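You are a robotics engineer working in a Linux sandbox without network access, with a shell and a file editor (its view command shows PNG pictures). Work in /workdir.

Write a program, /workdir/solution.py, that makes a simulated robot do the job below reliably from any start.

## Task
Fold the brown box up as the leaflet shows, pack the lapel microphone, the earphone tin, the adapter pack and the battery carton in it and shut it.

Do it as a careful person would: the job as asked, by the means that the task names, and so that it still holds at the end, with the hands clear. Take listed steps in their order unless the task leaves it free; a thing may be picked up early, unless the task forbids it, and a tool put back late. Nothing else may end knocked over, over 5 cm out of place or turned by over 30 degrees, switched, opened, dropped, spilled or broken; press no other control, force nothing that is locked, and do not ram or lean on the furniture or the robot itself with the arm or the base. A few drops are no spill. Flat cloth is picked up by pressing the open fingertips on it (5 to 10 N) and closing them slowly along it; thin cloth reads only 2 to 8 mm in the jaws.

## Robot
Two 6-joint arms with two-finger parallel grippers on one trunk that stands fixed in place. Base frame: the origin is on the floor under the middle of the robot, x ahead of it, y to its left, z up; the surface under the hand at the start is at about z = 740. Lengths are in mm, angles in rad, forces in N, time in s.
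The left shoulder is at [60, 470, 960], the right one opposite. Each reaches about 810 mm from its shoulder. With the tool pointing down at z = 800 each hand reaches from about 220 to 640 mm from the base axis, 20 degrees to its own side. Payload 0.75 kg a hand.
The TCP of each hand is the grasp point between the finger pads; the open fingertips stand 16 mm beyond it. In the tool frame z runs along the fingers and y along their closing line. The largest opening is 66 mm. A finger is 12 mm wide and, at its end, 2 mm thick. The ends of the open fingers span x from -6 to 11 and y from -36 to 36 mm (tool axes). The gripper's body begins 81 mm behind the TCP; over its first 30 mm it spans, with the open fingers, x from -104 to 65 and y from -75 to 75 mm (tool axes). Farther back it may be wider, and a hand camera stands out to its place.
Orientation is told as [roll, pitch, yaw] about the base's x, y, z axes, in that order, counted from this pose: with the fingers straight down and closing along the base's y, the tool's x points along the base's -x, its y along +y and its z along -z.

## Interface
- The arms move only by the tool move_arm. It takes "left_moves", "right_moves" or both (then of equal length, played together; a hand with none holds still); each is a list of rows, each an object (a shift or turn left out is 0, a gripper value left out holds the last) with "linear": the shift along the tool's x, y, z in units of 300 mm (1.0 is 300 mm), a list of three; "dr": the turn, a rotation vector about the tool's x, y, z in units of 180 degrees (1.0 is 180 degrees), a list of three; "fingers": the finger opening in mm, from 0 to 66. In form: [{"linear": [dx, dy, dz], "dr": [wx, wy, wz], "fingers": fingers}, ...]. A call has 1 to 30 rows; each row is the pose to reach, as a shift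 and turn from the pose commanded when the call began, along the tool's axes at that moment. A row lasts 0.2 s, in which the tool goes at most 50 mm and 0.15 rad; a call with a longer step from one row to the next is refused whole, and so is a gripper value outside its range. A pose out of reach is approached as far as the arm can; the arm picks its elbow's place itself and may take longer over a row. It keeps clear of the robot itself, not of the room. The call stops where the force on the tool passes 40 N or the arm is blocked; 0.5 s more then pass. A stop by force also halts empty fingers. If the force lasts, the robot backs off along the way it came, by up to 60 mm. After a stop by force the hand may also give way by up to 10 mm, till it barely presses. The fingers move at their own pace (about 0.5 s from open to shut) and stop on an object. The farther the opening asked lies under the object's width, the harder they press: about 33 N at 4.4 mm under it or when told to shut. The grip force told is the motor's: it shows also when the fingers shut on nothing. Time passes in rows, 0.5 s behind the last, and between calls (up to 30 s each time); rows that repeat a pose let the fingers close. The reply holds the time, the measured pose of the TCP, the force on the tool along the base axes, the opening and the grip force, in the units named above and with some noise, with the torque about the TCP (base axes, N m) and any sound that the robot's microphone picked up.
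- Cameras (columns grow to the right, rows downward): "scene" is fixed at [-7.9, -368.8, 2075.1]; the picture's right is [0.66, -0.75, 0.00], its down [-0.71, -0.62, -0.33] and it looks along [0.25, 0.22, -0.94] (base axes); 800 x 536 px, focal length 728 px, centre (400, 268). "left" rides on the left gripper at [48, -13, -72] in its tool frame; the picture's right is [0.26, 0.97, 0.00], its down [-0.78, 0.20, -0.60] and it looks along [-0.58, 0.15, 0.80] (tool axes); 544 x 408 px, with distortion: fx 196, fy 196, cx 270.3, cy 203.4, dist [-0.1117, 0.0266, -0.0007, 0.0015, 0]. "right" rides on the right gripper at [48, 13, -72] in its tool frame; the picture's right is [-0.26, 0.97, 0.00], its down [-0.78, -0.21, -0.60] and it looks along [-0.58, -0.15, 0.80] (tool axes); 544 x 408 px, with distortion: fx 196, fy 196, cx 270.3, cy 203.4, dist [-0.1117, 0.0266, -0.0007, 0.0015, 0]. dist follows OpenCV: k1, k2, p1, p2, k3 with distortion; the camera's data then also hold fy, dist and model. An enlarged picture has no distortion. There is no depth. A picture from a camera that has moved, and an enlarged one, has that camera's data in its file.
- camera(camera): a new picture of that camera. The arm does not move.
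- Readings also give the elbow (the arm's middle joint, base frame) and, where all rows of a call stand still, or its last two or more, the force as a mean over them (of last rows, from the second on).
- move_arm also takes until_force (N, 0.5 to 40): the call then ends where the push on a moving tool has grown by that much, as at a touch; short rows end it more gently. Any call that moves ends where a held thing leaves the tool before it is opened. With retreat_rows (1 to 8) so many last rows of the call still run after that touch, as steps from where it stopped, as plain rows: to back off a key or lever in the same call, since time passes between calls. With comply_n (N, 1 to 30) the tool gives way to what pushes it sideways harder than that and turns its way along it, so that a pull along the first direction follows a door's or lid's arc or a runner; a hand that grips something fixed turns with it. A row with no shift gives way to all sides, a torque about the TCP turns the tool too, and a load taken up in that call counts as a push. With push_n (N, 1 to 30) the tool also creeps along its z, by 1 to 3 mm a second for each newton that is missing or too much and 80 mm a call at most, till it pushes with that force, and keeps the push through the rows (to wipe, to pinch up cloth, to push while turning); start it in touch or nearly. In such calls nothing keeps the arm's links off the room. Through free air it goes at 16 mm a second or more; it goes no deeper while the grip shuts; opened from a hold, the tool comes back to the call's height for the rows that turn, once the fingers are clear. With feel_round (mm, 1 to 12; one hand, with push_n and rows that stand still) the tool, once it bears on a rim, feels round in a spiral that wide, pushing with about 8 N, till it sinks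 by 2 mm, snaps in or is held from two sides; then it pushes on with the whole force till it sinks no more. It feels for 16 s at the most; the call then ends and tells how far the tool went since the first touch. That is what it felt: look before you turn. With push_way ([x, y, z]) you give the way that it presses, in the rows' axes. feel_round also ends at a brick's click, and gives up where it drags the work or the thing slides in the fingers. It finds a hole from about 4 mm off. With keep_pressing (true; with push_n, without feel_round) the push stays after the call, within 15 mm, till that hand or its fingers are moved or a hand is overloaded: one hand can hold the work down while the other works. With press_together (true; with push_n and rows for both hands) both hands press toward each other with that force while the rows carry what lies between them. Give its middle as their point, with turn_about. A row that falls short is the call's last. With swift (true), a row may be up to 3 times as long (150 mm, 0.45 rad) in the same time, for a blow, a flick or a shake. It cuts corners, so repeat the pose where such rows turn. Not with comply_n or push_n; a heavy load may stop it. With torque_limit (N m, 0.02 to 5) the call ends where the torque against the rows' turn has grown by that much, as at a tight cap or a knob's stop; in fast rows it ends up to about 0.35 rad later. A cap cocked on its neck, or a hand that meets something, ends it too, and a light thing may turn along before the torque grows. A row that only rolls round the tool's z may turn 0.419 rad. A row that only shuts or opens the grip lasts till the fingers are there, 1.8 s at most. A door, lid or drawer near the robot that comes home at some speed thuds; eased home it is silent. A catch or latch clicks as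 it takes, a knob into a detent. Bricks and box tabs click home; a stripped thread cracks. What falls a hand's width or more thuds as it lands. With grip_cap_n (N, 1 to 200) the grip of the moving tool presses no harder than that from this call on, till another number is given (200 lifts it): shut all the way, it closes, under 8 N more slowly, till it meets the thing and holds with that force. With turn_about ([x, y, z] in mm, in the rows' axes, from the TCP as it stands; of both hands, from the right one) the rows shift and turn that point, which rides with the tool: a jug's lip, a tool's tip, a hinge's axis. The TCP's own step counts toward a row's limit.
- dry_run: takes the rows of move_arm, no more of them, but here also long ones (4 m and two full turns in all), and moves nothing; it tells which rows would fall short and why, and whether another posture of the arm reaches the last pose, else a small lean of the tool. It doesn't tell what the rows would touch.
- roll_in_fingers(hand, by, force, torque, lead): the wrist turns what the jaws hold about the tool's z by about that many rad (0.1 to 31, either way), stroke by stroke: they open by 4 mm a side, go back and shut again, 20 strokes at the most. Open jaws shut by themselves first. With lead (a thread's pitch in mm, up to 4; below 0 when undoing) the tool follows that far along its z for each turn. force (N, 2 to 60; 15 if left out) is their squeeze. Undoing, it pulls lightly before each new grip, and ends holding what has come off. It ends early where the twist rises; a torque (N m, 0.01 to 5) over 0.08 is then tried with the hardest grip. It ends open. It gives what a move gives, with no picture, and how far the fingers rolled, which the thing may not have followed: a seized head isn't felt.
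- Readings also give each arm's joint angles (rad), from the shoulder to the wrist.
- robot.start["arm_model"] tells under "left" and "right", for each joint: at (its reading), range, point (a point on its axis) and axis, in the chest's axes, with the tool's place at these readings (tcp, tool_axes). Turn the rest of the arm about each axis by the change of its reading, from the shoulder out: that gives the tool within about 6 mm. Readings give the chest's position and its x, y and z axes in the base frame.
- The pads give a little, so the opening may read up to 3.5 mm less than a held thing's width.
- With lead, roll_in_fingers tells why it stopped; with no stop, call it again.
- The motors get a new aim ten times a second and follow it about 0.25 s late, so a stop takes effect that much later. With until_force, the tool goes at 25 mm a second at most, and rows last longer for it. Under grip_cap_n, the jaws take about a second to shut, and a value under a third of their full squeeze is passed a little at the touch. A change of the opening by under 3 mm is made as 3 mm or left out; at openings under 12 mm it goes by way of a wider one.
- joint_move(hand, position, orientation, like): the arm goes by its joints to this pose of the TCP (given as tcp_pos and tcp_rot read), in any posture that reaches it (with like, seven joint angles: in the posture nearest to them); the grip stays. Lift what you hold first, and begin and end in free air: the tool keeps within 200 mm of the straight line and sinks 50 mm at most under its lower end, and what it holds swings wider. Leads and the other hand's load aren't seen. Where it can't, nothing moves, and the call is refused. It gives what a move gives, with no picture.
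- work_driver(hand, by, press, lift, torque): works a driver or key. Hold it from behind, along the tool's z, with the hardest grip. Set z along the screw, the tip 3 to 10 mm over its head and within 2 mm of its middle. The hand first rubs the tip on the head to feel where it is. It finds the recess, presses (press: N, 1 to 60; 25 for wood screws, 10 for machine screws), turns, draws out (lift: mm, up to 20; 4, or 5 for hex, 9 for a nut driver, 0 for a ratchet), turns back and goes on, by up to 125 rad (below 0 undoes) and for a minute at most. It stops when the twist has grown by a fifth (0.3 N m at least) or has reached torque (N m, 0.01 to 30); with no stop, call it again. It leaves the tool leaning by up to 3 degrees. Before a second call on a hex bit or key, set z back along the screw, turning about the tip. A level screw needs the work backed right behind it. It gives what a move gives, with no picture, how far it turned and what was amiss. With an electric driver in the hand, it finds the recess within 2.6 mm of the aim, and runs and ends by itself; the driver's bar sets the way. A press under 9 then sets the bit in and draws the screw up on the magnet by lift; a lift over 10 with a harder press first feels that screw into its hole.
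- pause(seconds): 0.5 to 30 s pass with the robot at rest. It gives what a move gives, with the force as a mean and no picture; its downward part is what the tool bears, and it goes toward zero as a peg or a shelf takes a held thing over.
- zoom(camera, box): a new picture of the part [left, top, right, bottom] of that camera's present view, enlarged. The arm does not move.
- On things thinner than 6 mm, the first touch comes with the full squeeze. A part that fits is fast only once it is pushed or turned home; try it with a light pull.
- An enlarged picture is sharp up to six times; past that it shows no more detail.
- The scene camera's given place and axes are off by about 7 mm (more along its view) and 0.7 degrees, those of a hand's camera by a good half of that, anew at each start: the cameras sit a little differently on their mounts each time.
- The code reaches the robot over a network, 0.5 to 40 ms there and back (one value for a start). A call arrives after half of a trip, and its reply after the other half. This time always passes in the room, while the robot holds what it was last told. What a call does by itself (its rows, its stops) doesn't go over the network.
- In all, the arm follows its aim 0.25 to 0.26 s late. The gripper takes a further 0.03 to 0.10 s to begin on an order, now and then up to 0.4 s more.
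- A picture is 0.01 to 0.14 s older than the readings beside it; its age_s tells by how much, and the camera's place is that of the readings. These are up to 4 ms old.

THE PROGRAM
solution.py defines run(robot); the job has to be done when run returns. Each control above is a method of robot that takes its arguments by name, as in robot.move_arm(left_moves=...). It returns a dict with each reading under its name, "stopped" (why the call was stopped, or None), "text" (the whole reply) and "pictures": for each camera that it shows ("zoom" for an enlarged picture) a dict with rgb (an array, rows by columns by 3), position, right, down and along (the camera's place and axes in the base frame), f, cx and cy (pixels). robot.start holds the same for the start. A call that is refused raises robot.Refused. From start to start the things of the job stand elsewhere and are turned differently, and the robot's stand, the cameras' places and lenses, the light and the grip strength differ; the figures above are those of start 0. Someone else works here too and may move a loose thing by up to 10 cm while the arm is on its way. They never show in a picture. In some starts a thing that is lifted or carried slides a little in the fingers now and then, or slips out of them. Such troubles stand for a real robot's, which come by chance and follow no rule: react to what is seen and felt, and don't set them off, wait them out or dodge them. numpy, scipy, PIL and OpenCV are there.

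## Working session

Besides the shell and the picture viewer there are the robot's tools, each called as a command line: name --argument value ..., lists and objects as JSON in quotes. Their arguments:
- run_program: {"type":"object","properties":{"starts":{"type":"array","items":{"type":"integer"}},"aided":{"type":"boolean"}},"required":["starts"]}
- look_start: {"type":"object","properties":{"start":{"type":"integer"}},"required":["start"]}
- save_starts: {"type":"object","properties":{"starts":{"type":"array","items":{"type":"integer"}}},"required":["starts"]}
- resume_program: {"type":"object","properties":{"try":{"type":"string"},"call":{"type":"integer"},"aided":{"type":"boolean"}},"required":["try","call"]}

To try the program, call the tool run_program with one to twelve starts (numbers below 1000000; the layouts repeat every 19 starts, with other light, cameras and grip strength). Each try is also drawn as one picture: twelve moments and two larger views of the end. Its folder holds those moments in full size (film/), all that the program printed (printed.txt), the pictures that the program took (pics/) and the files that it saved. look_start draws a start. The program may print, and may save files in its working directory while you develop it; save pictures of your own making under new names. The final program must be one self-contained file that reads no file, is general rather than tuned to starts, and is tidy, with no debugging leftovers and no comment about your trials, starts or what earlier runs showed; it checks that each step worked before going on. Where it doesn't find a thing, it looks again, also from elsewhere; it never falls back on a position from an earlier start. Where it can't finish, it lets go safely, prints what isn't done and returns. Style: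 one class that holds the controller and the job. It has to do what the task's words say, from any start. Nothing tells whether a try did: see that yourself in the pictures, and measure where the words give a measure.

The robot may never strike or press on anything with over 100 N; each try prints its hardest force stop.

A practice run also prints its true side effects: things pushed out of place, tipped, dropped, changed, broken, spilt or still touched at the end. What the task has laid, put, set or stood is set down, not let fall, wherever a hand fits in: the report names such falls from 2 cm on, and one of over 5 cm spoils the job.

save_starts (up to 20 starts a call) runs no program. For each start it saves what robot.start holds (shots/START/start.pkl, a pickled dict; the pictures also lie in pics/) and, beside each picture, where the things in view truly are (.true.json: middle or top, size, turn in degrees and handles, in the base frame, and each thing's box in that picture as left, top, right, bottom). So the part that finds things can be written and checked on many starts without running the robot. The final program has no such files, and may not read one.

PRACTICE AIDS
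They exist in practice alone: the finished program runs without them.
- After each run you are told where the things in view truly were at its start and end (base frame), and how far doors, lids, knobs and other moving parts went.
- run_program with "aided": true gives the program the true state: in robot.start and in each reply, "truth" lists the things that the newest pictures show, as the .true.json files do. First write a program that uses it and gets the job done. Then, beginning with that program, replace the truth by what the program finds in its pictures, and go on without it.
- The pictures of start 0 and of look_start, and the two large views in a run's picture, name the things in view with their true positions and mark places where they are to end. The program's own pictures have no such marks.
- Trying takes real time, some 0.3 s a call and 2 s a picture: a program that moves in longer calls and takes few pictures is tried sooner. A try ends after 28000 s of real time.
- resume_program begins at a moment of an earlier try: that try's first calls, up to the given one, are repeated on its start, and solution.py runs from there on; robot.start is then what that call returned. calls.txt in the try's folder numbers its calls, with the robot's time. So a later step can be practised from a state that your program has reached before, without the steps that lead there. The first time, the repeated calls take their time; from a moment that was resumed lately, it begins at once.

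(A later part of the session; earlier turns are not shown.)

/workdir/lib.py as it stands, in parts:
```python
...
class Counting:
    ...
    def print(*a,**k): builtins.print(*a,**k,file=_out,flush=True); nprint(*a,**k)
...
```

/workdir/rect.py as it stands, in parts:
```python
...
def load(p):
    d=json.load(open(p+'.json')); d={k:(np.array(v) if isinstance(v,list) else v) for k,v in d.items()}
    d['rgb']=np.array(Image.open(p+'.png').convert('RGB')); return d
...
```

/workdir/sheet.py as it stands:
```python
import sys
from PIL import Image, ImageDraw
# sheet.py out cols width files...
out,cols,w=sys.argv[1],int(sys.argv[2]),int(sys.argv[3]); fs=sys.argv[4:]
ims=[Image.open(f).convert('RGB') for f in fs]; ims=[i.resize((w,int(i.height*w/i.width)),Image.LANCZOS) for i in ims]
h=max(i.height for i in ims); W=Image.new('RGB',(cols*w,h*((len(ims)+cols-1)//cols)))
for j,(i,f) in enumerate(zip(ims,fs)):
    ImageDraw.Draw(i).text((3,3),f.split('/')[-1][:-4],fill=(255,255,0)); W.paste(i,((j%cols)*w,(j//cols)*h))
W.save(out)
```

```bash
cd /workdir; cat src/e_goods.py src/e_lid.py src/f_job.py
```

```text
    # -------- the goods

    def grasp(self, name, lean, out, flip):
        """Pose of the fingertips on a thing, in its own frame, with the jaws across its short side."""
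        R = ry(-np.radians(out)) @ rx(np.radians(lean)) @ rz(flip * np.pi / 2) @ DOWN
        return pose(R, [0, 0, 7]) @ shift([0, 0, 0]) @ shift(R.T @ [0, 6 * np.tan(np.radians(lean)), 0])

    def pack(self, name):
        hand, (length, width, height), spot = "right", GOODS[name][0], GOODS[name][1]
        here, there = self.goods[name], self.box @ shift([*spot, CARD])
        most = 40 if spot[1] > 0 else 22
        styles = [(lean, out, flip) for out in (0, 4, 8, 12) for lean in range(0, most, 4) for flip in (1, -1)]
        style = self.easiest(hand, lambda k: [shift([0, 0, z]) @ T @ self.grasp(name, *k) for T in (here, there) for z in (0, 65)], styles)
        pick, place = here @ self.grasp(name, *style), there @ self.grasp(name, *style)
        self.swing(fingers={hand: min(width + 18, 66)}, **{hand: shift([0, 0, 70]) @ pick})
        self.glide(**{hand: shift([0, 0, 22]) @ pick})
        self.settle(hand)
        self.glide(speed=40, **{hand: pick})
        self.settle(hand, tries=1)
        self.note(hand, "at " + name)
        print("  grip", self.grip(hand, 0, grip_cap_n=18))
        self.glide(speed=80, **{hand: [shift([0, 0, 62]) @ pick, shift([0, 0, 63]) @ place, shift([0, 0, 8]) @ place]})
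        self.settle(hand, tries=2)
        self.glide(speed=20, **{hand: shift([0, 0, -1]) @ place})
        self.note(hand, "down")
        self.grip(hand, min(width + 10, 66), grip_cap_n=200)
        self.glide(**{hand: shift([0, 0, 75]) @ place})

    # -------- the lid

    def lift_lid(self, upto=46):
        """Takes the near wing by its faces and lifts the lid and the back wall off the table."""
        hand = "left"

        def pinching(angle, style):
            place = carry(self.standing("near wing", {"back wall": angle}), [24, -18, 0])
            return pose(self.box[:3, :3] @ aim(*style), place)

        angles = np.linspace(self.angle["back wall"], upto, 8)
        style = self.easiest(hand, lambda k: [pinching(a, k) for a in angles], [(lean, 0, roll) for lean in (0, 6) for roll in (90, -90)])
        poses = [pinching(a, style) for a in angles]
        self.swing(fingers={hand: 30}, **{hand: shift([0, 0, 70]) @ poses[0]})
        self.glide(**{hand: poses[0]})
        self.settle(hand)
        self.grip(hand, 0, grip_cap_n=12)
        self.note(hand, "pinched")
        for T in poses[1:]:
            self.glide(speed=60, **{hand: T})
            self.note(hand, "up")
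        self.wait(5)
        self.glide(speed=60, **{hand: poses[:2:-1]})
        self.grip(hand, 30, grip_cap_n=200)
        self.note(hand, "open")
        self.glide(**{hand: shift([0, 0, 90]) @ poses[3]})

    def pushing(self, panel, angles, lean, out):
        """Pose with both open fingertips on a panel's outside. A lean above 0 is the left hand's, from behind the box."""
        R = self.box[:3, :3] @ aim(lean, -90, -90 * np.sign(lean))
        return pose(R, self.behind(panel, angles, R, 1, out, 0))

    def push_lid(self, upto):
        """The left hand takes the back wall up and the lid over to an angle. Gives the poses it went through."""
        back, lid = self.angle["back wall"], self.angle["lid"]
        stages = [(a, lid) for a in np.linspace(back, 90, 6)] + [(90, a) for a in np.arange(upto, lid, -10)[::-1]]
        poses = [self.pushing("lid", {"back wall": b, "lid": a}, np.interp(a + b, [70, 154], [62, 54]), np.interp(a, [20, 64], [150, 95]))
                 for b, a in stages]
        behind = shift(-70 * poses[0][:3, 2]) @ poses[0]
        self.swing(fingers={"left": 66}, left=shift([0, 0, 70]) @ behind)
        self.glide(left=[shift([0, 0, -6]) @ T for T in (behind, poses[0])])
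        self.glide(speed=80, left=poses)
        return poses

    def back_up(self, hand, wall):
        """Sets both open fingertips against a wall's outside, so that the box can't slide that way."""
        stop = self.pushing(wall, {wall: 90}, -42 * MIRROR[hand], 34)
        away = self.crease(wall)[:3, 0]
        self.glide(fingers={hand: 66}, **{hand: [shift(35 * away + [0, 0, 60]) @ stop, shift(12 * away) @ stop]})
        self.settle(hand)
        self.glide(speed=20, **{hand: stop})
        self.note(hand, "stop")

    def shut(self):
        crease = self.crease("front wall")

        def outside(panel, angles, out):
            return carry(inv(crease) @ self.standing(panel, angles), [out, 0, -CARD / 2])[::2]

        def tucking(lid, flap, side):
            """The right hand's pose and opening with one fingertip on the lid and one on the flap."""
            angles = {"back wall": 89, "lid": lid, "flap": flap}
            return self.astride(crease, side, 0, outside("lid", angles, 144), outside("flap", angles, np.interp(lid, [70, 80], [27, 20])))

        rest = self.angle["flap"]
        stages = [(62, rest - 12), (62, rest), (62, 75), (62, 90), (62, 102), (63, 112), (67, 112), (71, 111), (75, 108), (79, 103)]
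        side = self.easiest("right", lambda k: [tucking(*stage, k)[0] for stage in stages], [k for k, _ in self.either_way("right", crease, [0])])
        poses, openings = zip(*[tucking(*stage, side) for stage in stages])
        self.swing(right=shift([0, -40, 90]) @ self.pushing("front wall", {}, -42, 34))
        self.back_up("right", "front wall")
        self.push_lid(62)
        self.note("left", "over")
        self.angle.update({"back wall": 90.0, "lid": 62.0})
        before = shift(45 * crease[:3, 0] + [0, 0, 30]) @ poses[0]
        self.glide(right=shift(50 * crease[:3, 0] + [0, 0, 50]) @ self.target("right"))
        self.swing(right=before)
        self.glide(fingers={"right": openings[0]}, right=shift([0, 0, 18]) @ poses[0])
        self.settle("right")
        self.glide(speed=30, right=poses[0])
        self.note("right", "on lid")
        self.glide(left=shift(-60 * crease[:3, 0] + [0, 0, 25]) @ self.target("left"))
        self.back_up("left", "back wall")
        self.frame = None
        self.follow("right", poses[1:6], openings[1:6], limit=8)
        self.insist("right", 8, 1.5)
        self.follow("right", poses[6:], openings[6:], limit=8)
        lid = [self.finger_at(crease, side, 10, 0, *outside("lid", {"back wall": 89, "lid": a}, 144), -33) for a in (80, 85, 91.5)]
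        self.glide(speed=25, fingers={"right": [66]}, push={"right": [0, 0, 0]}, right=lid[0])
        self.note("right", "open")
        self.glide(speed=25, right=lid[1:])
        self.insist("right", 12, 1.5)
        self.note("right", "pressed")
        self.wait(5)
        self.glide(left=shift(-20 * crease[:3, 0]) @ self.target("left"))
        self.angle.update({"back wall": 88.0, "lid": 92.0, "flap": 87.0})
        self.let_go(*HANDS)

    # -------- the steps

    def prise_front(self):
        self.hold("left", 0, 48, 35, -82)
        if self.prise("right", self.crease("wall top"), 52.8, upto=32, back=8):
            self.angle.update({"wall top": 2.0, "inner wall": 7.0})
        self.let_go("left")

    def prise_side(self, end):
        panel = end + " side"
        self.hold("right", 0, -115, 35, 82)
        if self.prise("left", self.crease(panel, 66 * ENDS[end]), width_of(panel), upto=40):
            self.angle[panel] = 16.0
        self.let_go("right")

    def fold_side(self, end):
        s = ENDS[end]
        self.hold("right", 0, -48, 35, 82, force=16)
        self.fold_over(end + " side", 66 * s, 152, [(s, tilt, -s * skew) for tilt in (-24, -18, -12, -6, 0) for skew in (10, 20, 30, 40)])
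        self.let_go("right")

    def turn_ear_in(self, end, which):
        holder, s = ("left", 1) if which == "front" else ("right", -1)
        self.hold(holder, 0, 48 * s, 35, -82 * s)
        self.fold_ear(end, which)
        self.let_go(holder)

    def fold_front(self, move):
        self.hold("left", -10, 48, 35, -82, force=16)
        move()
        self.let_go("left")

    def prise_rim(self, panel):
        self.hold("right", -20, -10, 32, 85, 180)
        if self.prise("left", self.crease(panel, {"near wing": -15, "far wing": 15, "flap": 0}[panel]), width_of(panel), upto=42, back=15):
            self.angle[panel] = 18.0
        self.let_go("right")

    def fold_rim(self, panel):
        spot, along, upto, skews = {"far wing": ((-40, 185), -12, 160, (-10, -20, -30, -40)),
                                    "near wing": ((0, 160), -55, 160, (10, 20, 30, 40)),
                                    "flap": ((0, 160), 0, 100, (0, 10, -10, 20, -20))}[panel]
        self.hold("right", *spot, 38, 82, 180, force=22)
        ways = self.either_way("left", self.crease(panel, along), skews)
        self.fold_over(panel, along, upto, [(side, tilt, skew) for tilt in (-24, -18, -12) for side, skew in ways])
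        self.let_go("right")

    def raise_lid(self):
        self.hold("right", -20, -10, 32, 85, 180, force=14)
        self.lift_lid(56)
        self.angle["back wall"] = 19.0
        self.let_go("right")

    def raise_back_wall(self):
        self.hold("right", -20, -10, 32, 85, 180, force=14)
        poses = self.push_lid(12)
        self.wait(4)
        self.glide(left=poses[:1:-1] + [shift([0, 60, 30]) @ poses[2]])
        self.angle["back wall"] = 37.0
        self.let_go("right")

    def until(self, done, step, what, tries=3, place=None):
        """Repeats a step, with a look after each go, till it has worked."""
        for _ in range(tries):
            if done():
                return
            if place is not None:
                self.bring_to(place, 22, 6)
            print("STEP", what, self.robot.n)
            try:
                step()
            except Upset as why:
                print("  upset:", why)
                self.back_off()
            self.see(what.replace(" ", "_"))
        if not done():
            raise GiveUp(what)

    def bring_to(self, place, mm, degrees):
        def there():
            return np.less(apart(self.box, place), (mm, np.radians(degrees))).all()

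        if not there():
            self.until(lambda: np.less(apart(self.box, place), (12, 0.06)).all(), lambda: self.slide(place), "slide the box", 4)

    def back_off(self):
        self.holder = None
        self.lean_on(**{h: [0, 0, 0] for h in HANDS})
        self.glide(**{h: shift([0, 0, max(TABLE + 130 - self.target(h)[2, 3], 0)]) @ self.target(h) for h in HANDS})
        self.park()

    def fold_tray(self, place):
        angle = self.angle
        self.bring_to(place, 12, 3.5)
        self.until(lambda: angle["inner wall"] + angle["wall top"] > 4, self.prise_front, "lift the front edge", place=place)
        for end in ENDS:
            self.until(lambda: angle[end + " side"] > 9, lambda: self.prise_side(end), f"lift the {end} side", place=place)
        for end in ENDS:
            self.until(lambda: angle[end + " side"] > 82, lambda: self.fold_side(end), f"fold the {end} side", place=place)
        for which in ("front", "back"):
            for end in ENDS:
                self.until(lambda: angle[f"{end} {which} ear"] > 75, lambda: self.turn_ear_in(end, which), f"fold the {end} {which} ear", place=place)
        self.until(lambda: angle["front wall"] > 40 and angle["wall top"] > 25, lambda: self.fold_front(self.raise_front_wall), "raise the front wall", place=place)
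        self.until(lambda: sum(angle[p] for p in FRONT) > 260, lambda: self.fold_front(self.roll_front_wall), "lock the front wall", place=place)

    def fold_lid(self, place, last):
        angle = self.angle
        self.bring_to(place, 12, 3.5)
        for panel in ("near wing", "far wing", "flap"):
            self.until(lambda: angle[panel] > 9, lambda: self.prise_rim(panel), f"lift the {panel}", place=place)
        for panel, least in (("far wing", 87), ("near wing", 87), ("flap", 48)):
            self.until(lambda: angle[panel] > least, lambda: self.fold_rim(panel), f"fold the {panel}", place=place)
        self.bring_to(last, 15, 5)
        self.until(lambda: angle["back wall"] > 12, self.raise_lid, "lift the lid")
        self.until(lambda: angle["back wall"] > 30, self.raise_back_wall, "raise the back wall")

    def places(self):
        """Where the box is to lie for folding its tray, for folding its lid and for packing."""
        edge, self.leaflet = free_strip(self.robot.camera(camera="scene")["pictures"]["scene"], self.scene_camera, self.box)
        x = max(min(430, self.leaflet[0] + 160 * self.leaflet[1] - 185), edge + 80)
        print("edge", edge, "foot", self.leaflet, "x", x)
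        return shift([x, 90, TABLE]), shift([x, -55 - max(x - 430, 0), TABLE]), shift([max(x, edge + 105), -55, TABLE])

    def job(self):
        self.find_blank()
        self.calibrate()
        self.see("flat")
        first, second, last = self.places()
        self.fold_tray(first)
        self.fold_lid(second, last)
        true_goods(self)
        for name in GOODS:
            true_goods(self)
            self.pack(name)
            self.park()
        true_goods(self)
        self.see("packed")
        self.until(lambda: self.angle["lid"] > 85 and self.angle["back wall"] > 82, self.shut, "shut the lid")
```

```bash
cd /workdir; cat src/dev.py e15.py outs.sh notes.sh; cat mock.py mockall.py; ls runs; ls runs/047_start0 | head -80
```

```text
import pickle, os
from PIL import Image
np.set_printoptions(precision=2, suppress=True, linewidth=220)
LOG=[]; OWNER=[]; KNOWN={}; SHOWN={}
class Counting:
    def __init__(s, robot, n=0): s._r=robot; s.n=n; s.start=robot.start; s.Refused=robot.Refused
    def __getattr__(s, name):
        f=getattr(s._r,name)
        def call(**kw):
            s.n+=1; r=f(**kw); s.last=r; KNOWN.update(true_angles(r))
            for l in r.get('text','').split('\n'):
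                if any(w in l.lower() for w in ('sound','click','thud','heard','crack')): print('SOUND',s.n,l,[k for k in r if 'sound' in k or 'hear' in k])
            if name=='move_arm' and OWNER: LOG.append((s.n,{h:OWNER[0].command[h].copy() for h in HANDS},{k:v for k,v in r.items() if k not in('text','pictures')}))
            return r
        return call
def save(b, tag, quiet=False):
    d={k:v for k,v in b.__dict__.items() if k!='robot'}; d['reply']={k:v for k,v in b.reply.items() if k!='pictures'}
    d['KNOWN']=dict(KNOWN); d.pop('note',None)
    pickle.dump((b.robot.n,d),open(f'state_{b.robot.n}.pkl','wb')); quiet or print('== saved',tag,'call',b.robot.n,'t',b.reply['t'])
def begin(robot, state=None):
    if state is None: OWNER.append(BoxPacker(Counting(robot))); return OWNER[0]
    n,d=pickle.load(open('/workdir/runs/'+state,'rb')); b=BoxPacker.__new__(BoxPacker); b.holder=b.frame=None; b.trim={h:np.zeros(3) for h in HANDS}; b.push={h:np.zeros(3) for h in HANDS}; b.angle={p:0.0 for p in PANELS if p!='floor'}; KNOWN.update(d.pop('KNOWN',{})); b.__dict__.update(d); b.robot=Counting(robot,n); OWNER.append(b); return b
def angles(r):
    return {short(t['name']):t['now'] for t in r.get('truth',[]) if 'now' in t and abs(t['now'])>0.5}
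def boxtruth(r):
    return [(t['centre'],t['yaw'],t['tilt']) for t in r.get('truth',[]) if t['name']=='brown box']
def show(b,h,tag=''):
    T=inv(b.box)@b.tip(h); W=inv(b.box)@b.target(h)
    print(tag,h[0],'tip',T[:3,3].round(1),'err',(T[:3,3]-W[:3,3]).round(1),'F',b.reply[h+'_wrist_force'],angles(b.robot.last),boxtruth(b.robot.last))
def snap(b,tag,p=(0,0,20),w=420):
    pic=b.look_down(carry(b.box,p),w); Image.fromarray(pic['rgb']).save(f's_{b.robot.n:03d}_{tag}.png'); print('  snap',b.robot.n,tag,angles(b.robot.last),boxtruth(b.robot.last))
def hsnap(b,h,tag):
    pic,q=b.look(h); Image.fromarray(pic['rgb']).save(f's_{b.robot.n:03d}_{tag}.png'); print('  hsnap',b.robot.n,tag,angles(b.robot.last))

PIV={'left side':(-96.5,0),'left back ear':(-121.9,88.3),'back wall':(0,91.6),'left front ear':(-121.9,-88.3),'front wall':(0,-91.6),'left lid wing':(-92,227.3),'right lid wing':(92,227.3),'wall top':(0,-140.5),'lid':(0,140.5),'inner wall':(0,-147.4),'right side':(96.5,0),'right front ear':(121.9,-88.3),'right back ear':(121.9,88.3),'lid flap':(0,314)}
def true_box(r):
    T={t['name']:t for t in r['truth']}; A=[(0,0)]; Q=[T['brown box']['centre'][:2]]
    for k,v in PIV.items():
        t=T.get('brown box '+k)
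        if t and abs(t['pivot'][2]-741.5)<1.6 and abs(np.hypot(*np.subtract(t['pivot'][:2],Q[0]))-np.hypot(*v))<2: A.append(v); Q.append(t['pivot'][:2])
    A=np.array(A,float); Q=np.array(Q,float); a=A-A.mean(0); q=Q-Q.mean(0)
    th=np.arctan2((a[:,0]*q[:,1]-a[:,1]*q[:,0]).sum(),(a*q).sum()) if len(A)>2 else np.radians(T['brown box']['yaw'])
    return pose(rz(th),np.r_[Q.mean(0)-rz(th)[:2,:2]@A.mean(0),TABLE])

def short(n): return n[10:].replace('left','near').replace('right','far').replace('lid wing','wing').replace('lid flap','flap')
def live(b): return bool(getattr(b.robot,'last',{}).get('truth')) and any(t['name']=='brown box' for t in b.robot.last['truth'])
def true_angles(r): return {short(t['name']):t['now'] for t in r.get('truth',[]) if 'now' in t and t['name'].startswith('brown box')}
def note(b,h,tag,frame=None):
    if not getattr(b.robot,'last',{}).get('truth'): return
    B=b.C@true_box(b.robot.last) if live(b) else b.box
    F=B if frame is None else B@inv(b.box)@frame; w=b.reply[h+'_gripper_width']; T=inv(F)@b.tip(h); e=(inv(F)@b.tip(h)-inv(F)@b.target(h))[:3,3]
    D=inv(b.box)@B; a={k:v for k,v in KNOWN.items() if abs(v-SHOWN.get(k,b.angle[k]))>0.9}; SHOWN.update(a); tilt=[t['tilt'] for t in b.robot.last['truth'] if t['name']=='brown box']
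    tips=sorted([carry(T,[0,s*w/2,0]).round().astype(int).tolist() for s in ((1,-1) if w>4 else (0,))])
    nprint(f"  [{b.robot.n}] {h[0]} {tag}",*tips,'e',e.round().astype(int),'w%.0f g%.0f'%(w,b.reply[h+'_grip_force']),a,'box',D[:2,3].round().astype(int),round(np.degrees(yaw_of(D)),1),*([f'tilt {tilt[0]}'] if tilt and tilt[0] else []),*[l for l in b.reply['text'].split('\n') if 'sound' in l.lower() or 'click' in l.lower()])
BoxPacker.sounds=''; BoxPacker.carrying=False; BoxPacker.note=note; BoxPacker.frame=None
import builtins, sys
if os.getcwd()!='/workdir':
    _out=open('out.txt','w')
    _notes=open('notes.txt','w')
    def nprint(*a,**k): builtins.print(*a,**k,file=_notes,flush=True)
    def print(*a,**k): builtins.print(*a,**k,file=_out,flush=True); nprint(*a,**k)
else: nprint=print
def true_see(b,tag='',centre=(0,60,20),width=760):
    if isinstance(b.robot._r,tuple(globals().get('MOCKS',()))): return
    r=b.robot.camera(camera='scene'); A=KNOWN; B=true_box(r)
    pic=b.look_down(carry(b.box,centre),width)
    if not hasattr(b,'C'): b.C=b.box@inv(B)
    before=(b.box.copy(),dict(b.angle))
    b.box=b.C@B; b.angle.update(A)
    pickle.dump(dict(pic=pic,camera=b.scene_camera,box=b.box,angle=dict(b.angle),seen=list(A),before=before,tips={h:b.tip(h) for h in HANDS}),open(f'v_{b.robot.n:03d}_{tag}.pkl','wb')); Image.fromarray(pic['rgb']).save(f's_{b.robot.n:03d}_{tag}.png')
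    print('SEE',b.robot.n,tag,b.box[:2,3].round(),round(np.degrees(yaw_of(b.box)),1),{k:v for k,v in b.angle.items() if abs(v)>0.6})
    save(b,tag,quiet=True)
BoxPacker.see=true_see

def sync(b):
    """truth instead of a look, without moving the hands"""
    if live(b): b.box=b.C@true_box(b.robot.last); b.angle.update(KNOWN); print('SYNC',b.robot.n,b.box[:2,3].round(),round(np.degrees(yaw_of(b.box)),1),{k:v for k,v in b.angle.items() if abs(v)>0.9 and ('wing' in k or k in ('flap','lid','back wall') or b.angle['front wall']<85)})

def stop_note(b):
    r=b.reply; why=r['stopped'] or [l for l in r['text'].split('\n') if 'reach' in l]
    if 'left the tool' in str(why): nprint('  slip',b.robot.n); return
    print('STOP',b.robot.n,str(why)[:170],*[(h,np.degrees(b.read_joints(h)).round().astype(int).tolist(),r[h+'_wrist_force'],carry(inv(b.box),b.tip(h)[:3,3]).round().tolist()) for h in HANDS])
BoxPacker.stop_note=stop_note
def true_goods(b):
    if isinstance(b.robot._r,tuple(globals().get('MOCKS',()))): T=[dict(name=n,centre=c+[754],yaw=y,foot_top_z=[744]) for n,c,y in (('lapel microphone',[560,-266],-80),('earphone tin',[480,-276],-83),('adapter pack',[405,-284],-86),('battery carton',[339,-292],-79))]
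    else: T=b.robot.camera(camera='scene')['truth']
    b.goods={t['name']:b.C@pose(rz(np.radians(t['yaw']+90)),t['centre'][:2]+[t['foot_top_z'][0]]) for t in T if t['name'] in GOODS}
    print('GOODS',{n:((inv(b.box)@G)[:3,3].round().tolist(),round(np.degrees(yaw_of(inv(b.box)@G)))) for n,G in b.goods.items()})
def true_check(b):
    if isinstance(b.robot._r,tuple(globals().get('MOCKS',()))): return
    r=b.robot.last
    if not live(b): r=b.robot.camera(camera='scene')
    B=b.C@true_box(r); d,a=apart(B,b.box)
    if d>8 or a>0.07: raise Upset(f'the box has moved by {d:.0f}')
BoxPacker.check_box=true_check

BoxPacker.leaflet=(650,0.09)
def run(robot):
    b=begin(robot)
    try: b.job()
    except GiveUp as e:
        print('GIVEUP',e,b.robot.n); b.back_off()
#!/bin/bash
# outs.sh N : short account of the last N runs
cd /workdir; for d in $(ls -d runs/* | tail -${1:-1}); do echo "== $d"; python3 - $d <<'P'
import sys,re,ast
prev={}; line=''
for l in open(sys.argv[1]+'/out.txt'):
    l=l.rstrip()
    if l.startswith('STEP'): line=l[5:]
    elif l.startswith('SEE'):
        m=re.match(r'SEE (\d+) \S+ (\[.*?\]) (\S+) (\{.*\})',l); A=eval(m.group(4).replace('np.float64',''))
        ch={k:round(v) for k,v in A.items() if abs(v-prev.get(k,0))>1.5}; prev=A
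        print(' ',line,'->',re.sub(r'[.\[\]]','',m.group(2)).split(),m.group(3),ch.__repr__().replace("'",'')); line=''
    elif 'easiest' in l:
        if float(l.split()[-1])<-1: print('   ',l.strip())
    elif l.startswith(('GOODS','  grip','left','right','blank','{','SOUND')) or not l: pass
    else: print('   ',l[:220])
P
done | tr -d "'"
#!/bin/bash
# notes.sh from to [run] : notes of calls in a range
cd /workdir; d=${3:+runs/$3*}; d=${d:-$(ls -d runs/* | tail -1)}
awk -v a=$1 -v b=$2 '{ if (match($0,/^  \[[0-9]+\]/)) n=substr($0,4,RLENGTH-4)+0; else if ($1=="SEE") n=$2+0; if (n>=a && n<=b) print }' $d/notes.txt | sed 's/  */ /g; s/, /,/g; s/\[ /[/g; s/{} //; s/'"'"'//g' | cut -c1-220
"""offline kinematic stand-in: checks reach, wrist margin and clearances of a script"""
from lib import *
import lib
from scipy.spatial import ConvexHull
import itertools
def boxv(x,y,z): return np.array(list(itertools.product(x,y,z)),float)
def hand_parts(w,hand):
    P={}
    for s in (1,-1):
        v=np.vstack([boxv((-3,8.4),(0,2),(16,)),boxv((-19,24),(5.5,25.5),(-37,)),boxv((-24,29),(7,28),(-53,)),boxv((-17,22),(7,28),(-75,))])
        P['f%+d'%s]=(v+[0,w/2,0])*[1,s,1]
    P['rail']=boxv((-22,22),(-76,76),(-99,-74)); P['body']=boxv((-28,28),(-30,30),(-200,-99))
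    P['d405']=np.vstack([boxv((-104,),(-25,25),(-128,-103)),boxv((-62,),(-25,25),(-146,-118)),boxv((-25,),(-12,12),(-125,-88))])
    c=13*MIRROR[hand]; P['cam']=np.vstack([boxv((38,65),(c-12,c+12),(-93,-68)),boxv((20,),(c-4,c+4),(-95,-88))])
    return P
def dense(v,step=7):
    H=ConvexHull(v); out=[v]
    for s in H.simplices:
        a,b,c=v[s]; n=int(max(np.linalg.norm(b-a),np.linalg.norm(c-a),np.linalg.norm(c-b))/step)+1
        out.append([a+(b-a)*i/n+(c-a)*j/n for i in range(n+1) for j in range(n+1-i)])
    p=np.vstack(out); return p[np.unique((p/(step*0.6)).round(),axis=0,return_index=True)[1]]
_c={}
def cached(w,hand):
    k=(round(w),hand)
    if k not in _c: _c[k]={n:(v,np.unique(ConvexHull(v).equations.round(5),axis=0),np.vstack([v,dense(v)])) for n,v in hand_parts(k[0],hand).items()}
    return _c[k]
def hand_gap(Tl,wl,Tr,wr):
    best=(1e9,); D=inv(Tl)@Tr
    for n,(v,E,_) in cached(wl,'left').items():
        for m,(_,_,p) in cached(wr,'right').items():
            best=min(best,((carry(D,p)@E[:,:3].T+E[:,3]).max(1).min(),n,m))
    return best
def panel_solids(A):
    F=folded({p:A.get(p,0) for p in PANELS}); return {n:carry(F[n],[(x,y,z) for x,y in PANELS[n][3] for z in (0,2.8)]) for n in PANELS}
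_d={}
def flat_dense(n):
    if n not in _d: _d[n]=dense(np.array([(x,y,z) for x,y in PANELS[n][3] for z in (0,2.8)],float),5)
    return _d[n]
def panel_gaps(A,T,w,hand,lim=6,skip=()):
    """T: TCP pose in the box frame"""
    out={}
    for n,F in folded({p:A.get(p,0) for p in PANELS}).items():
        p=carry(inv(T)@F,flat_dense(n)); p=p[(abs(p-[0,0,-90])<[125,95,125]).all(1)]
        if not len(p): continue
        for m,(_,E,_) in cached(w,hand).items():
            if m in skip: continue
            d=(p@E[:,:3].T+E[:,3]).max(1).min()
            if d<lim: out[n+'/'+m]=round(float(d),1)
    return out
def render(A,hands,view=(200,35),size=(420,330),scale=0.85,centre=(0,20,60),title=''):
    az,el=np.radians(view); d=-np.array([np.cos(el)*np.cos(az),np.cos(el)*np.sin(az),np.sin(el)]); r=unit(np.cross(d,[0,0,1])); dn=np.cross(d,r)
    W,H=size; im=np.full((H,W,3),235,np.uint8); zb=np.full((H,W),1e9)
    S=[(v,(200,150,90)) for v in panel_solids(A).values()]
    for h,(T,w) in hands.items(): S+=[(carry(T,v),(90,110,190) if h=='left' else (190,80,80)) for v in hand_parts(w,h).values()]
    for v,col in S:
        Hh=ConvexHull(v); q=(v-centre)@np.c_[r,dn,d]; q[:,:2]=q[:,:2]*scale+[W/2,H/2]
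        for s,e in zip(Hh.simplices,Hh.equations):
            if e[:3]@d>-1e-3: continue
            m=np.zeros((H,W),np.uint8); cv2.fillConvexPoly(m,np.round(q[s,:2]*16).astype(np.int32),1,shift=4); ii,jj=np.nonzero(m)
            co=np.linalg.lstsq(np.c_[q[s,:2],np.ones(3)],q[s,2],rcond=None)[0]; z=np.clip(co[0]*jj+co[1]*ii+co[2],q[s,2].min(),q[s,2].max()); k=z<zb[ii,jj]
            zb[ii[k],jj[k]]=z[k]; im[ii[k],jj[k]]=np.array(col)*(0.55+0.45*abs(e[:3]@unit([0.3,0.5,0.8])))
    cv2.putText(im,title,(4,14),0,0.45,(0,0,0)); return im
class Mock:
    Refused=Exception
    def __init__(s,b):
        s.b=b; s.cmd={h:b.command[h].copy() for h in HANDS}; s.w={h:b.reply[h+'_gripper_width'] for h in HANDS}; s.start=b.reply; s.trace=[]; s.k=0
    def move_arm(s,left_moves=None,right_moves=None,**kw):
        M={h:m for h,m in (('left',left_moves),('right',right_moves)) if m}; c0=dict(s.cmd); s.k+=1
        for i in range(len(next(iter(M.values())))):
            for h,m in M.items():
                s.cmd[h]=c0[h]@pose(rotmat(np.array(m[i]['dr'])*np.pi),np.array(m[i]['linear'])*300); s.w[h]=m[i].get('fingers',s.w[h])
            s.trace.append((s.k,dict(s.cmd),dict(s.w),dict(s.b.angle),s.b.box.copy()))
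        r={'stopped':None,'text':'','t':0}
        for h in HANDS:
            q=inverse(h,s.cmd[h]); r[h+'_joint angles']=np.insert(q,2,0); r[h+'_gripper_width']=s.w[h]; r[h+'_wrist_force']=[0,0,0]; r[h+'_tcp_pos']=s.cmd[h][:3,3]; r[h+'_tcp_rot']=Rotation.from_matrix(s.cmd[h][:3,:3]@DOWN).as_euler('xyz')
        return r
    def pause(s,seconds): return s.b.reply
    def report(s,tag='MOCK',lim=20):
        W={}
        def low(k,v,info):
            if k not in W or v<W[k][0]: W[k]=(round(float(v),1),info)
        for k,cmd,w,A,B in s.trace:
            T={}
            for h in HANDS:
                q=inverse(h,cmd[h]); T[h]=forward(h,q+s.b.zero[h]); low(h+' q5',np.degrees(q[4]),k); low(h+' lim',np.degrees(min((q-JOINT_LOW).min(),(JOINT_HIGH-q).min())),k); low(h+' elbow',np.degrees(q[2])-11.3,k)
                for n,(v,_,_) in cached(w[h],h).items():
                    p=carry(T[h],v)
                    if n[0]!='f': low(h+' table',p[:,2].min()-TABLE,(k,n))
                    low(h+' easel',((getattr(s,'foot',900)-p[:,0]+0.62*(p[:,2]-TABLE))*0.85).min(),(k,n)); low(h+' stand',np.maximum(p[:,0]-180,p[:,2]-835).min(),(k,n))
            for h in HANDS:
                if np.linalg.norm(T[h][:3,3]-B[:3,3])<420:
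                    for key,g in panel_gaps(A,inv(B)@T[h],w[h],h,lim=8,skip=('f+1','f-1')).items(): low(h[0]+' '+key,g,k)
            if apart(T['left'],T['right'])[0]<350: g=hand_gap(T['left'],w['left'],T['right'],w['right']); low('hands',g[0],(k,)+g[1:])
        print(tag,{k:v for k,v in W.items() if v[0]<lim})
if __name__=='__main__':
    import sys
    ns={}; src=open(sys.argv[1]).read(); ns.update(vars(lib)); keep={}
    def mbegin(robot,state=None):
        n,d=pickle.load(open('/workdir/runs/'+state,'rb')); b=BoxPacker.__new__(BoxPacker); b.holder=None; b.trim={h:np.zeros(3) for h in HANDS}; b.push={h:np.zeros(3) for h in HANDS}; b.angle={p:0.0 for p in PANELS if p!='floor'}; b.__dict__.update(d)
        for h in HANDS: b.command[h]=forward(h,b.wanted[h])
        lib.lag=lambda *a:0; lib.JOINT_STIFFNESS[:]=1e12; BoxPacker.firmer=lambda *a:np.zeros(3); keep['m']=Mock(b); b.robot=Counting(keep['m'],n); print('RESUME',state.split('/')[0],n); return b
    lib.MOCKS=(Mock,)
    nop=lambda *a,**k:None; lib.snap=nop
    ns.update(begin=mbegin,sync=nop,snap=nop,hsnap=nop,save=nop,show=nop); exec(src,ns)
    try: ns['run'](None)
    finally: keep['m'].report()
"""whole job in the mock for a place: python3 mockall.py x foot [yA yB yaw]"""
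from srch import *
import sys
x,foot=float(sys.argv[1]),float(sys.argv[2]); yA,yB,yaw=[float(v) for v in (sys.argv[3:6] or (90,-45,0))]; only=sys.argv[6:] 
lib.snap=lambda *a,**k:None
b,m=mk('045_start14/state_553.pkl',pose(rz(np.radians(yaw)),[x,yA,740]),{}); m.foot=foot; b.leaflet=(foot,0); b.zero={h:np.zeros(6) for h in HANDS}; b.park()
gr=BoxPacker.grip
def do(name,f,after={}):
    m.trace=[]
    if only and not any(o in name for o in only): b.angle.update(after); return
    with contextlib.redirect_stdout(io.StringIO()) as o:
        try: f()
        except GiveUp as e: print('easiest GIVEUP',e,'-99'); b.holder=None; b.park()
    m.trace=m.trace[::2]; b.angle.update(after)
    m.report(name+' '+' '.join(l.strip()[8:].replace(' ','') for l in o.getvalue().split('\n') if 'easiest' in l and float(l.split()[-1])<0),8)
pr=BoxPacker.prise; BoxPacker.wait=lambda b,s:b.reply.update({h+'_gripper_width':50 for h in HANDS}) 
do('prise front',b.prise_front,{'wall top':2,'inner wall':7})
for e in ENDS: do('prise '+e+' side',lambda:b.prise_side(e),{e+' side':16})
for e in ENDS: do('fold '+e+' side',lambda:b.fold_side(e),{e+' side':89})
for w in ('front','back'):
    for e in ENDS: do(f'{e} {w} ear',lambda:b.turn_ear_in(e,w),{f'{e} {w} ear':86})
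do('raise front',lambda:b.fold_front(b.raise_front_wall),dict(zip(FRONT,(52,39,10))))
do('roll front',lambda:b.fold_front(b.roll_front_wall),dict(zip(FRONT,(89.5,80,99))))
B=pose(rz(np.radians(yaw)),[x,yB,740]); do('slide',lambda:b.slide(B)); b.box=B
for p in ('near wing','far wing','flap'): do('prise '+p,lambda:b.prise_rim(p),{p:18})
for p in ('far wing','near wing','flap'): do('fold '+p,lambda:b.fold_rim(p),{p:60 if p=='flap' else 92})
do('lift lid',b.raise_lid,{'back wall':19}); do('back wall',b.raise_back_wall,{'back wall':37})
do('shut',b.shut)
002_start3
003_start3
004_start1
004_start3
005_start14
006_start14
007_start14
008_start14
009_start14
010_start14
011_start14
012_start14
013_start14
014_start14
015_start14
016_start14
017_start14
018_start14
019_start1
019_start14
019_start7
020_start14
021_start14
022_start14
023_start14
024_start14
025_start14
026_start14
027_start14
028_start14
029_start14
030_start14
031_start14
032_start14
033_start14
034_start14
035_start14
036_start14
037_start14
038_start14
039_start14
040_start14
041_start14
042_start14
043_start14
044_start14
045_start14
046_start14
047_start0
047_start12
calls.txt
film
film.png
notes.txt
out.txt
pics
printed.txt
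s_034_flat.png
s_047_slide_the_box.png
s_059_slide_the_box.png
s_072_slide_the_box.png
s_085_slide_the_box.png
s_106_lift_the_front_edge.png
s_130_lift_the_near_side.png
s_154_lift_the_far_side.png
s_167_slide_the_box.png
s_200_fold_the_near_side.png
s_232_fold_the_far_side.png
s_256_fold_the_near_front_ear.png
s_280_fold_the_far_front_ear.png
s_304_fold_the_near_back_ear.png
s_328_fold_the_far_back_ear.png
s_359_raise_the_front_wall.png
s_394_lock_the_front_wall.png
s_406_slide_the_box.png
s_419_slide_the_box.png
s_455_lift_the_near_wing.png
s_490_lift_the_far_wing.png
s_525_lift_the_flap.png
s_555_fold_the_far_wing.png
s_585_fold_the_far_wing.png
s_597_slide_the_box.png
s_625_fold_the_far_wing.png
s_658_fold_the_near_wing.png
s_682_fold_the_flap.png
s_709_lift_the_lid.png
s_725_raise_the_back_wall.png
s_800_packed.png
s_846_shut_the_lid.png
s_890_shut_the_lid.png
solution.py
state_106.pkl
state_130.pkl
state_154.pkl
state_167.pkl
state_200.pkl
state_232.pkl
state_256.pkl
state_280.pkl
state_304.pkl
state_328.pkl
state_34.pkl
state_359.pkl
state_394.pkl
state_406.pkl
state_419.pkl
state_455.pkl
state_47.pkl
state_490.pkl
state_525.pkl
state_555.pkl
state_585.pkl
state_59.pkl
state_597.pkl
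state_625.pkl
state_658.pkl
state_682.pkl
state_709.pkl
state_72.pkl
state_725.pkl
state_800.pkl
state_846.pkl
state_85.pkl
state_890.pkl
v_034_flat.pkl
v_047_slide_the_box.pkl
v_059_slide_the_box.pkl
v_072_slide_the_box.pkl
v_085_slide_the_box.pkl
v_106_lift_the_front_edge.pkl
```

```bash
cd /workdir; ./outs.sh 2; cd runs/047_start0; python3 ../../sheet.py /workdir/tmp/a.png 3 640 s_034* s_154* s_232* s_328* s_359* s_394*; python3 ../../sheet.py /workdir/tmp/b.png 3 640 s_525* s_682* s_725* s_800* s_846* s_890*; python3 -c "
import pickle;d=pickle.load(open('v_394_lock_the_front_wall.pkl','rb'));print({k:(v.shape if hasattr(v,'shape') else v) for k,v in d['pic'].items()})"
```

```text
== runs/047_start0
    cal rms 1.14 fingers [ 0.9 -0.5  0.   0.2  0.  -0.1  0.2  0.6  0.7  0.9 -0.4 -0.6 -0.5 -0.7 -0.4 -0.3  0.1 -0.  -0.3  1.4] box [402.12 -13.24 740.  ] 15.91
   -> [402, -13] 15.9 {}
    edge 202.0 foot (np.float64(628.1229139507337), np.float64(-0.06)) x 430
  slide the box 35 -> [447, 81] 6.1 {}
  slide the box 47 -> [446, 89] 3.4 {}
  slide the box 59 -> [444, 90] 3.2 {}
  slide the box 72 -> [442, 92] 2.6 {}
    STOP 99 stopped in row 2 (right hand): the force on the tool passed its limit at 45 N (the readings are from after the stop); the commanded pose is now the measured one (left, [31, 38, 104, 67, 29, -104], [-1.2, 2.3, 4
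  lift the front edge 85 -> [443, 92] 2.7 {wall top: 4, inner wall: 6}
  lift the near side 106 -> [441, 93] 3.7 {near side: 18}
  lift the far side 130 -> [434, 94] 6.2 {far side: 13}
  slide the box 154 -> [434, 88] 1.5 {}
  fold the near side 167 -> [435, 88] 1.3 {near side: 91, near front ear: -29, near back ear: -29}
  fold the far side 200 -> [434, 90] 1.8 {far side: 87, far front ear: -13, far back ear: -13}
  fold the near front ear 232 -> [436, 91] 2.2 {near side: 89, near front ear: 86}
  fold the far front ear 256 -> [436, 91] 2.0 {far side: 84, far front ear: 86}
  fold the near back ear 280 -> [438, 91] 1.9 {near back ear: 87}
  fold the far back ear 304 -> [438, 92] 2.0 {far back ear: 89}
  raise the front wall 328 -> [439, 89] 1.8 {front wall: 52, wall top: 43, inner wall: 8, far side: 88}
  lock the front wall 359 -> [440, 89] 1.7 {front wall: 90, wall top: 81, inner wall: 98, near side: 90, near front ear: 90, far side: 90, far front ear: 90}
  slide the box 394 -> [437, -36] -0.9 {}
  slide the box 406 -> [433, -50] -0.8 {}
  lift the near wing 419 -> [432, -47] 0.7 {near wing: 22}
  lift the far wing 455 -> [431, -44] 3.1 {far wing: 18}
  lift the flap 490 -> [431, -43] 3.1 {flap: 20}
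    STOP 530 stopped in row 3 (right hand): the force on the tool passed its limit at 41 N (the readings are from after the stop); the commanded pose is now the measured one (left, [-13, -22, 121, 3, 81, -12], [2.6, 0.4, 2
  fold the far wing 525 -> [426, -41] 5.1 {near side: 92}
    STOP 560 stopped in row 3 (right hand): the force on the tool passed its limit at 49 N (the readings are from after the stop); the commanded pose is now the measured one (left, [-12, -21, 120, 2, 81, -11], [1.8, 0.7, 2
  fold the far wing 555 -> [421, -39] 6.8 {}
  slide the box 585 -> [435, -58] 1.4 {}
  fold the far wing 597 -> [436, -57] 1.6 {far wing: 93}
  fold the near wing 625 -> [436, -56] 1.5 {near wing: 94}
  fold the flap 658 -> [436, -56] 1.5 {flap: 63}
  lift the lid 682 -> [437, -55] 1.2 {back wall: 18, near wing: 89}
  raise the back wall 709 -> [438, -54] 1.2 {back wall: 38}
   -> [438, -54] 1.2 {}
    STOP 839 stopped in row 3 (right hand): the force on the tool passed its limit at 48 N (the readings are from after the stop); the commanded pose is now the measured one (left, [37, 43, 88, 62, 36, -96], [-1.3, 0.1, -1
  shut the lid 800 -> [436, -63] 1.2 {back wall: 50, lid: 43}
  shut the lid 846 -> [433, -68] 1.2 {back wall: 88, lid: 94, flap: 86}
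== runs/047_start12
    cal rms 0.64 fingers [ 1.3 -0.1  0.1  0.2 -0.  -0.1  0.1  0.3  0.2  0.6 -0.2 -0.3 -0.   0.2  0.1 -0.   0.1 -0.1 -0.2  0.9] box [466.1   13.33 740.  ] 7.0
   -> [466, 13] 7.0 {}
    edge 340.0 foot (np.float64(728.0989624897267), np.float64(0.050000000000000044)) x 430
  slide the box 34 -> [452, 79] 4.8 {}
  slide the box 46 -> [443, 87] 2.9 {}
  slide the box 58 -> [442, 89] 2.9 {}
    STOP 87 stopped in row 2 (right hand): the force on the tool passed its limit at 44 N (the readings are from after the stop); the commanded pose is now the measured one (left, [32, 38, 103, 65, 26, -105], [-2.1, 2.1, 5
  lift the front edge 71 -> [443, 88] 2.8 {inner wall: 3}
  lift the near side 94 -> [443, 89] 2.9 {near side: 15}
  lift the far side 118 -> [437, 91] 5.5 {far side: 18}
  fold the near side 155 -> [438, 91] 5.3 {near side: 91, near front ear: -28, near back ear: -28}
  fold the far side 188 -> [437, 93] 6.3 {far side: 92, far front ear: -32, far back ear: -32}
  slide the box 221 -> [437, 88] 2.0 {}
  fold the near front ear 234 -> [439, 87] 2.0 {near side: 88, near front ear: 86}
  fold the far front ear 258 -> [440, 86] 2.0 {far front ear: 86}
  fold the near back ear 282 -> [441, 86] 2.1 {near back ear: 87}
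  fold the far back ear 305 -> [441, 86] 2.1 {far side: 89, far back ear: 87}
  raise the front wall 327 -> [442, 108] -3.7 {front wall: 50, inner wall: 6}
  slide the box 358 -> [432, 92] -1.0 {front wall: 41, wall top: -1, inner wall: 3}
  raise the front wall 371 -> [433, 91] -1.0 {front wall: 52, wall top: 54, inner wall: 6, near side: 90, far side: 90}
  lock the front wall 402 -> [436, 92] -0.9 {front wall: 90, wall top: 80, inner wall: 99, near front ear: 90, far front ear: 90}
  slide the box 437 -> [435, -37] -1.8 {}
  slide the box 449 -> [432, -45] -1.3 {}
  lift the near wing 462 -> [432, -44] -1.1 {near wing: 15}
    STOP 513 stopped in row 15 (right hand): the force on the tool passed its limit at 40 N (the readings are from after the stop); the commanded pose is now the measured one (left, [36, 41, 91, -34, 28, -28], [-6.2, 4.3, 
  lift the far wing 486 -> [430, -42] 1.5 {far wing: 22}
  lift the flap 535 -> [431, -42] 1.4 {flap: 14}
    STOP 562 stopped in row 3 (right hand): the force on the tool passed its limit at 40 N (the readings are from after the stop); the commanded pose is now the measured one (left, [-12, -20, 120, 0, 78, -13], [1.4, -0.2, 
  fold the far wing 557 -> [425, -42] 3.7 {near side: 92, far wing: 9}
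      upset: the box has moved by 19
  fold the far wing 587 -> [405, -40] 0.7 {}
  slide the box 598 -> [428, -54] -0.8 {}
  fold the far wing 611 -> [429, -53] -0.6 {far wing: 96}
  fold the near wing 645 -> [426, -53] -1.8 {near wing: 92}
  fold the flap 679 -> [427, -52] -1.9 {flap: 60}
  slide the box 706 -> [442, -55] -1.3 {}
  lift the lid 718 -> [443, -54] -1.6 {back wall: 17, near wing: 90}
  raise the back wall 745 -> [443, -54] -1.6 {back wall: 38}
   -> [443, -54] -1.6 {}
    STOP 864 stopped in row 7 (right hand): the force on the tool passed its limit at 47 N (the readings are from after the stop); the commanded pose is now the measured one (left, [37, 45, 84, 56, 38, -98], [-1.6, 1.1, 0.
  shut the lid 830 -> [442, -61] -0.6 {back wall: 49, lid: 45, flap: 70}
    STOP 907 stopped in row 7 (right hand): the force on the tool passed its limit at 45 N (the readings are from after the stop); the commanded pose is now the measured one (left, [38, 45, 86, 59, 36, -100], [-3.4, 3.4, 0
  shut the lid 871 -> [441, -68] 0.4 {far wing: 92}
  shut the lid 914 -> [439, -79] 0.4 {wall top: 95, inner wall: 84, back wall: 58, lid: 55, flap: 92, far wing: 90}
    GIVEUP shut the lid 961
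{'position': (3,), 'right': (3,), 'down': (3,), 'along': (3,), 'f': 1547.9, 'cx': 508.7, 'cy': 473.8, 'age_s': 0.128, 'rgb': (536, 800, 3)}
```

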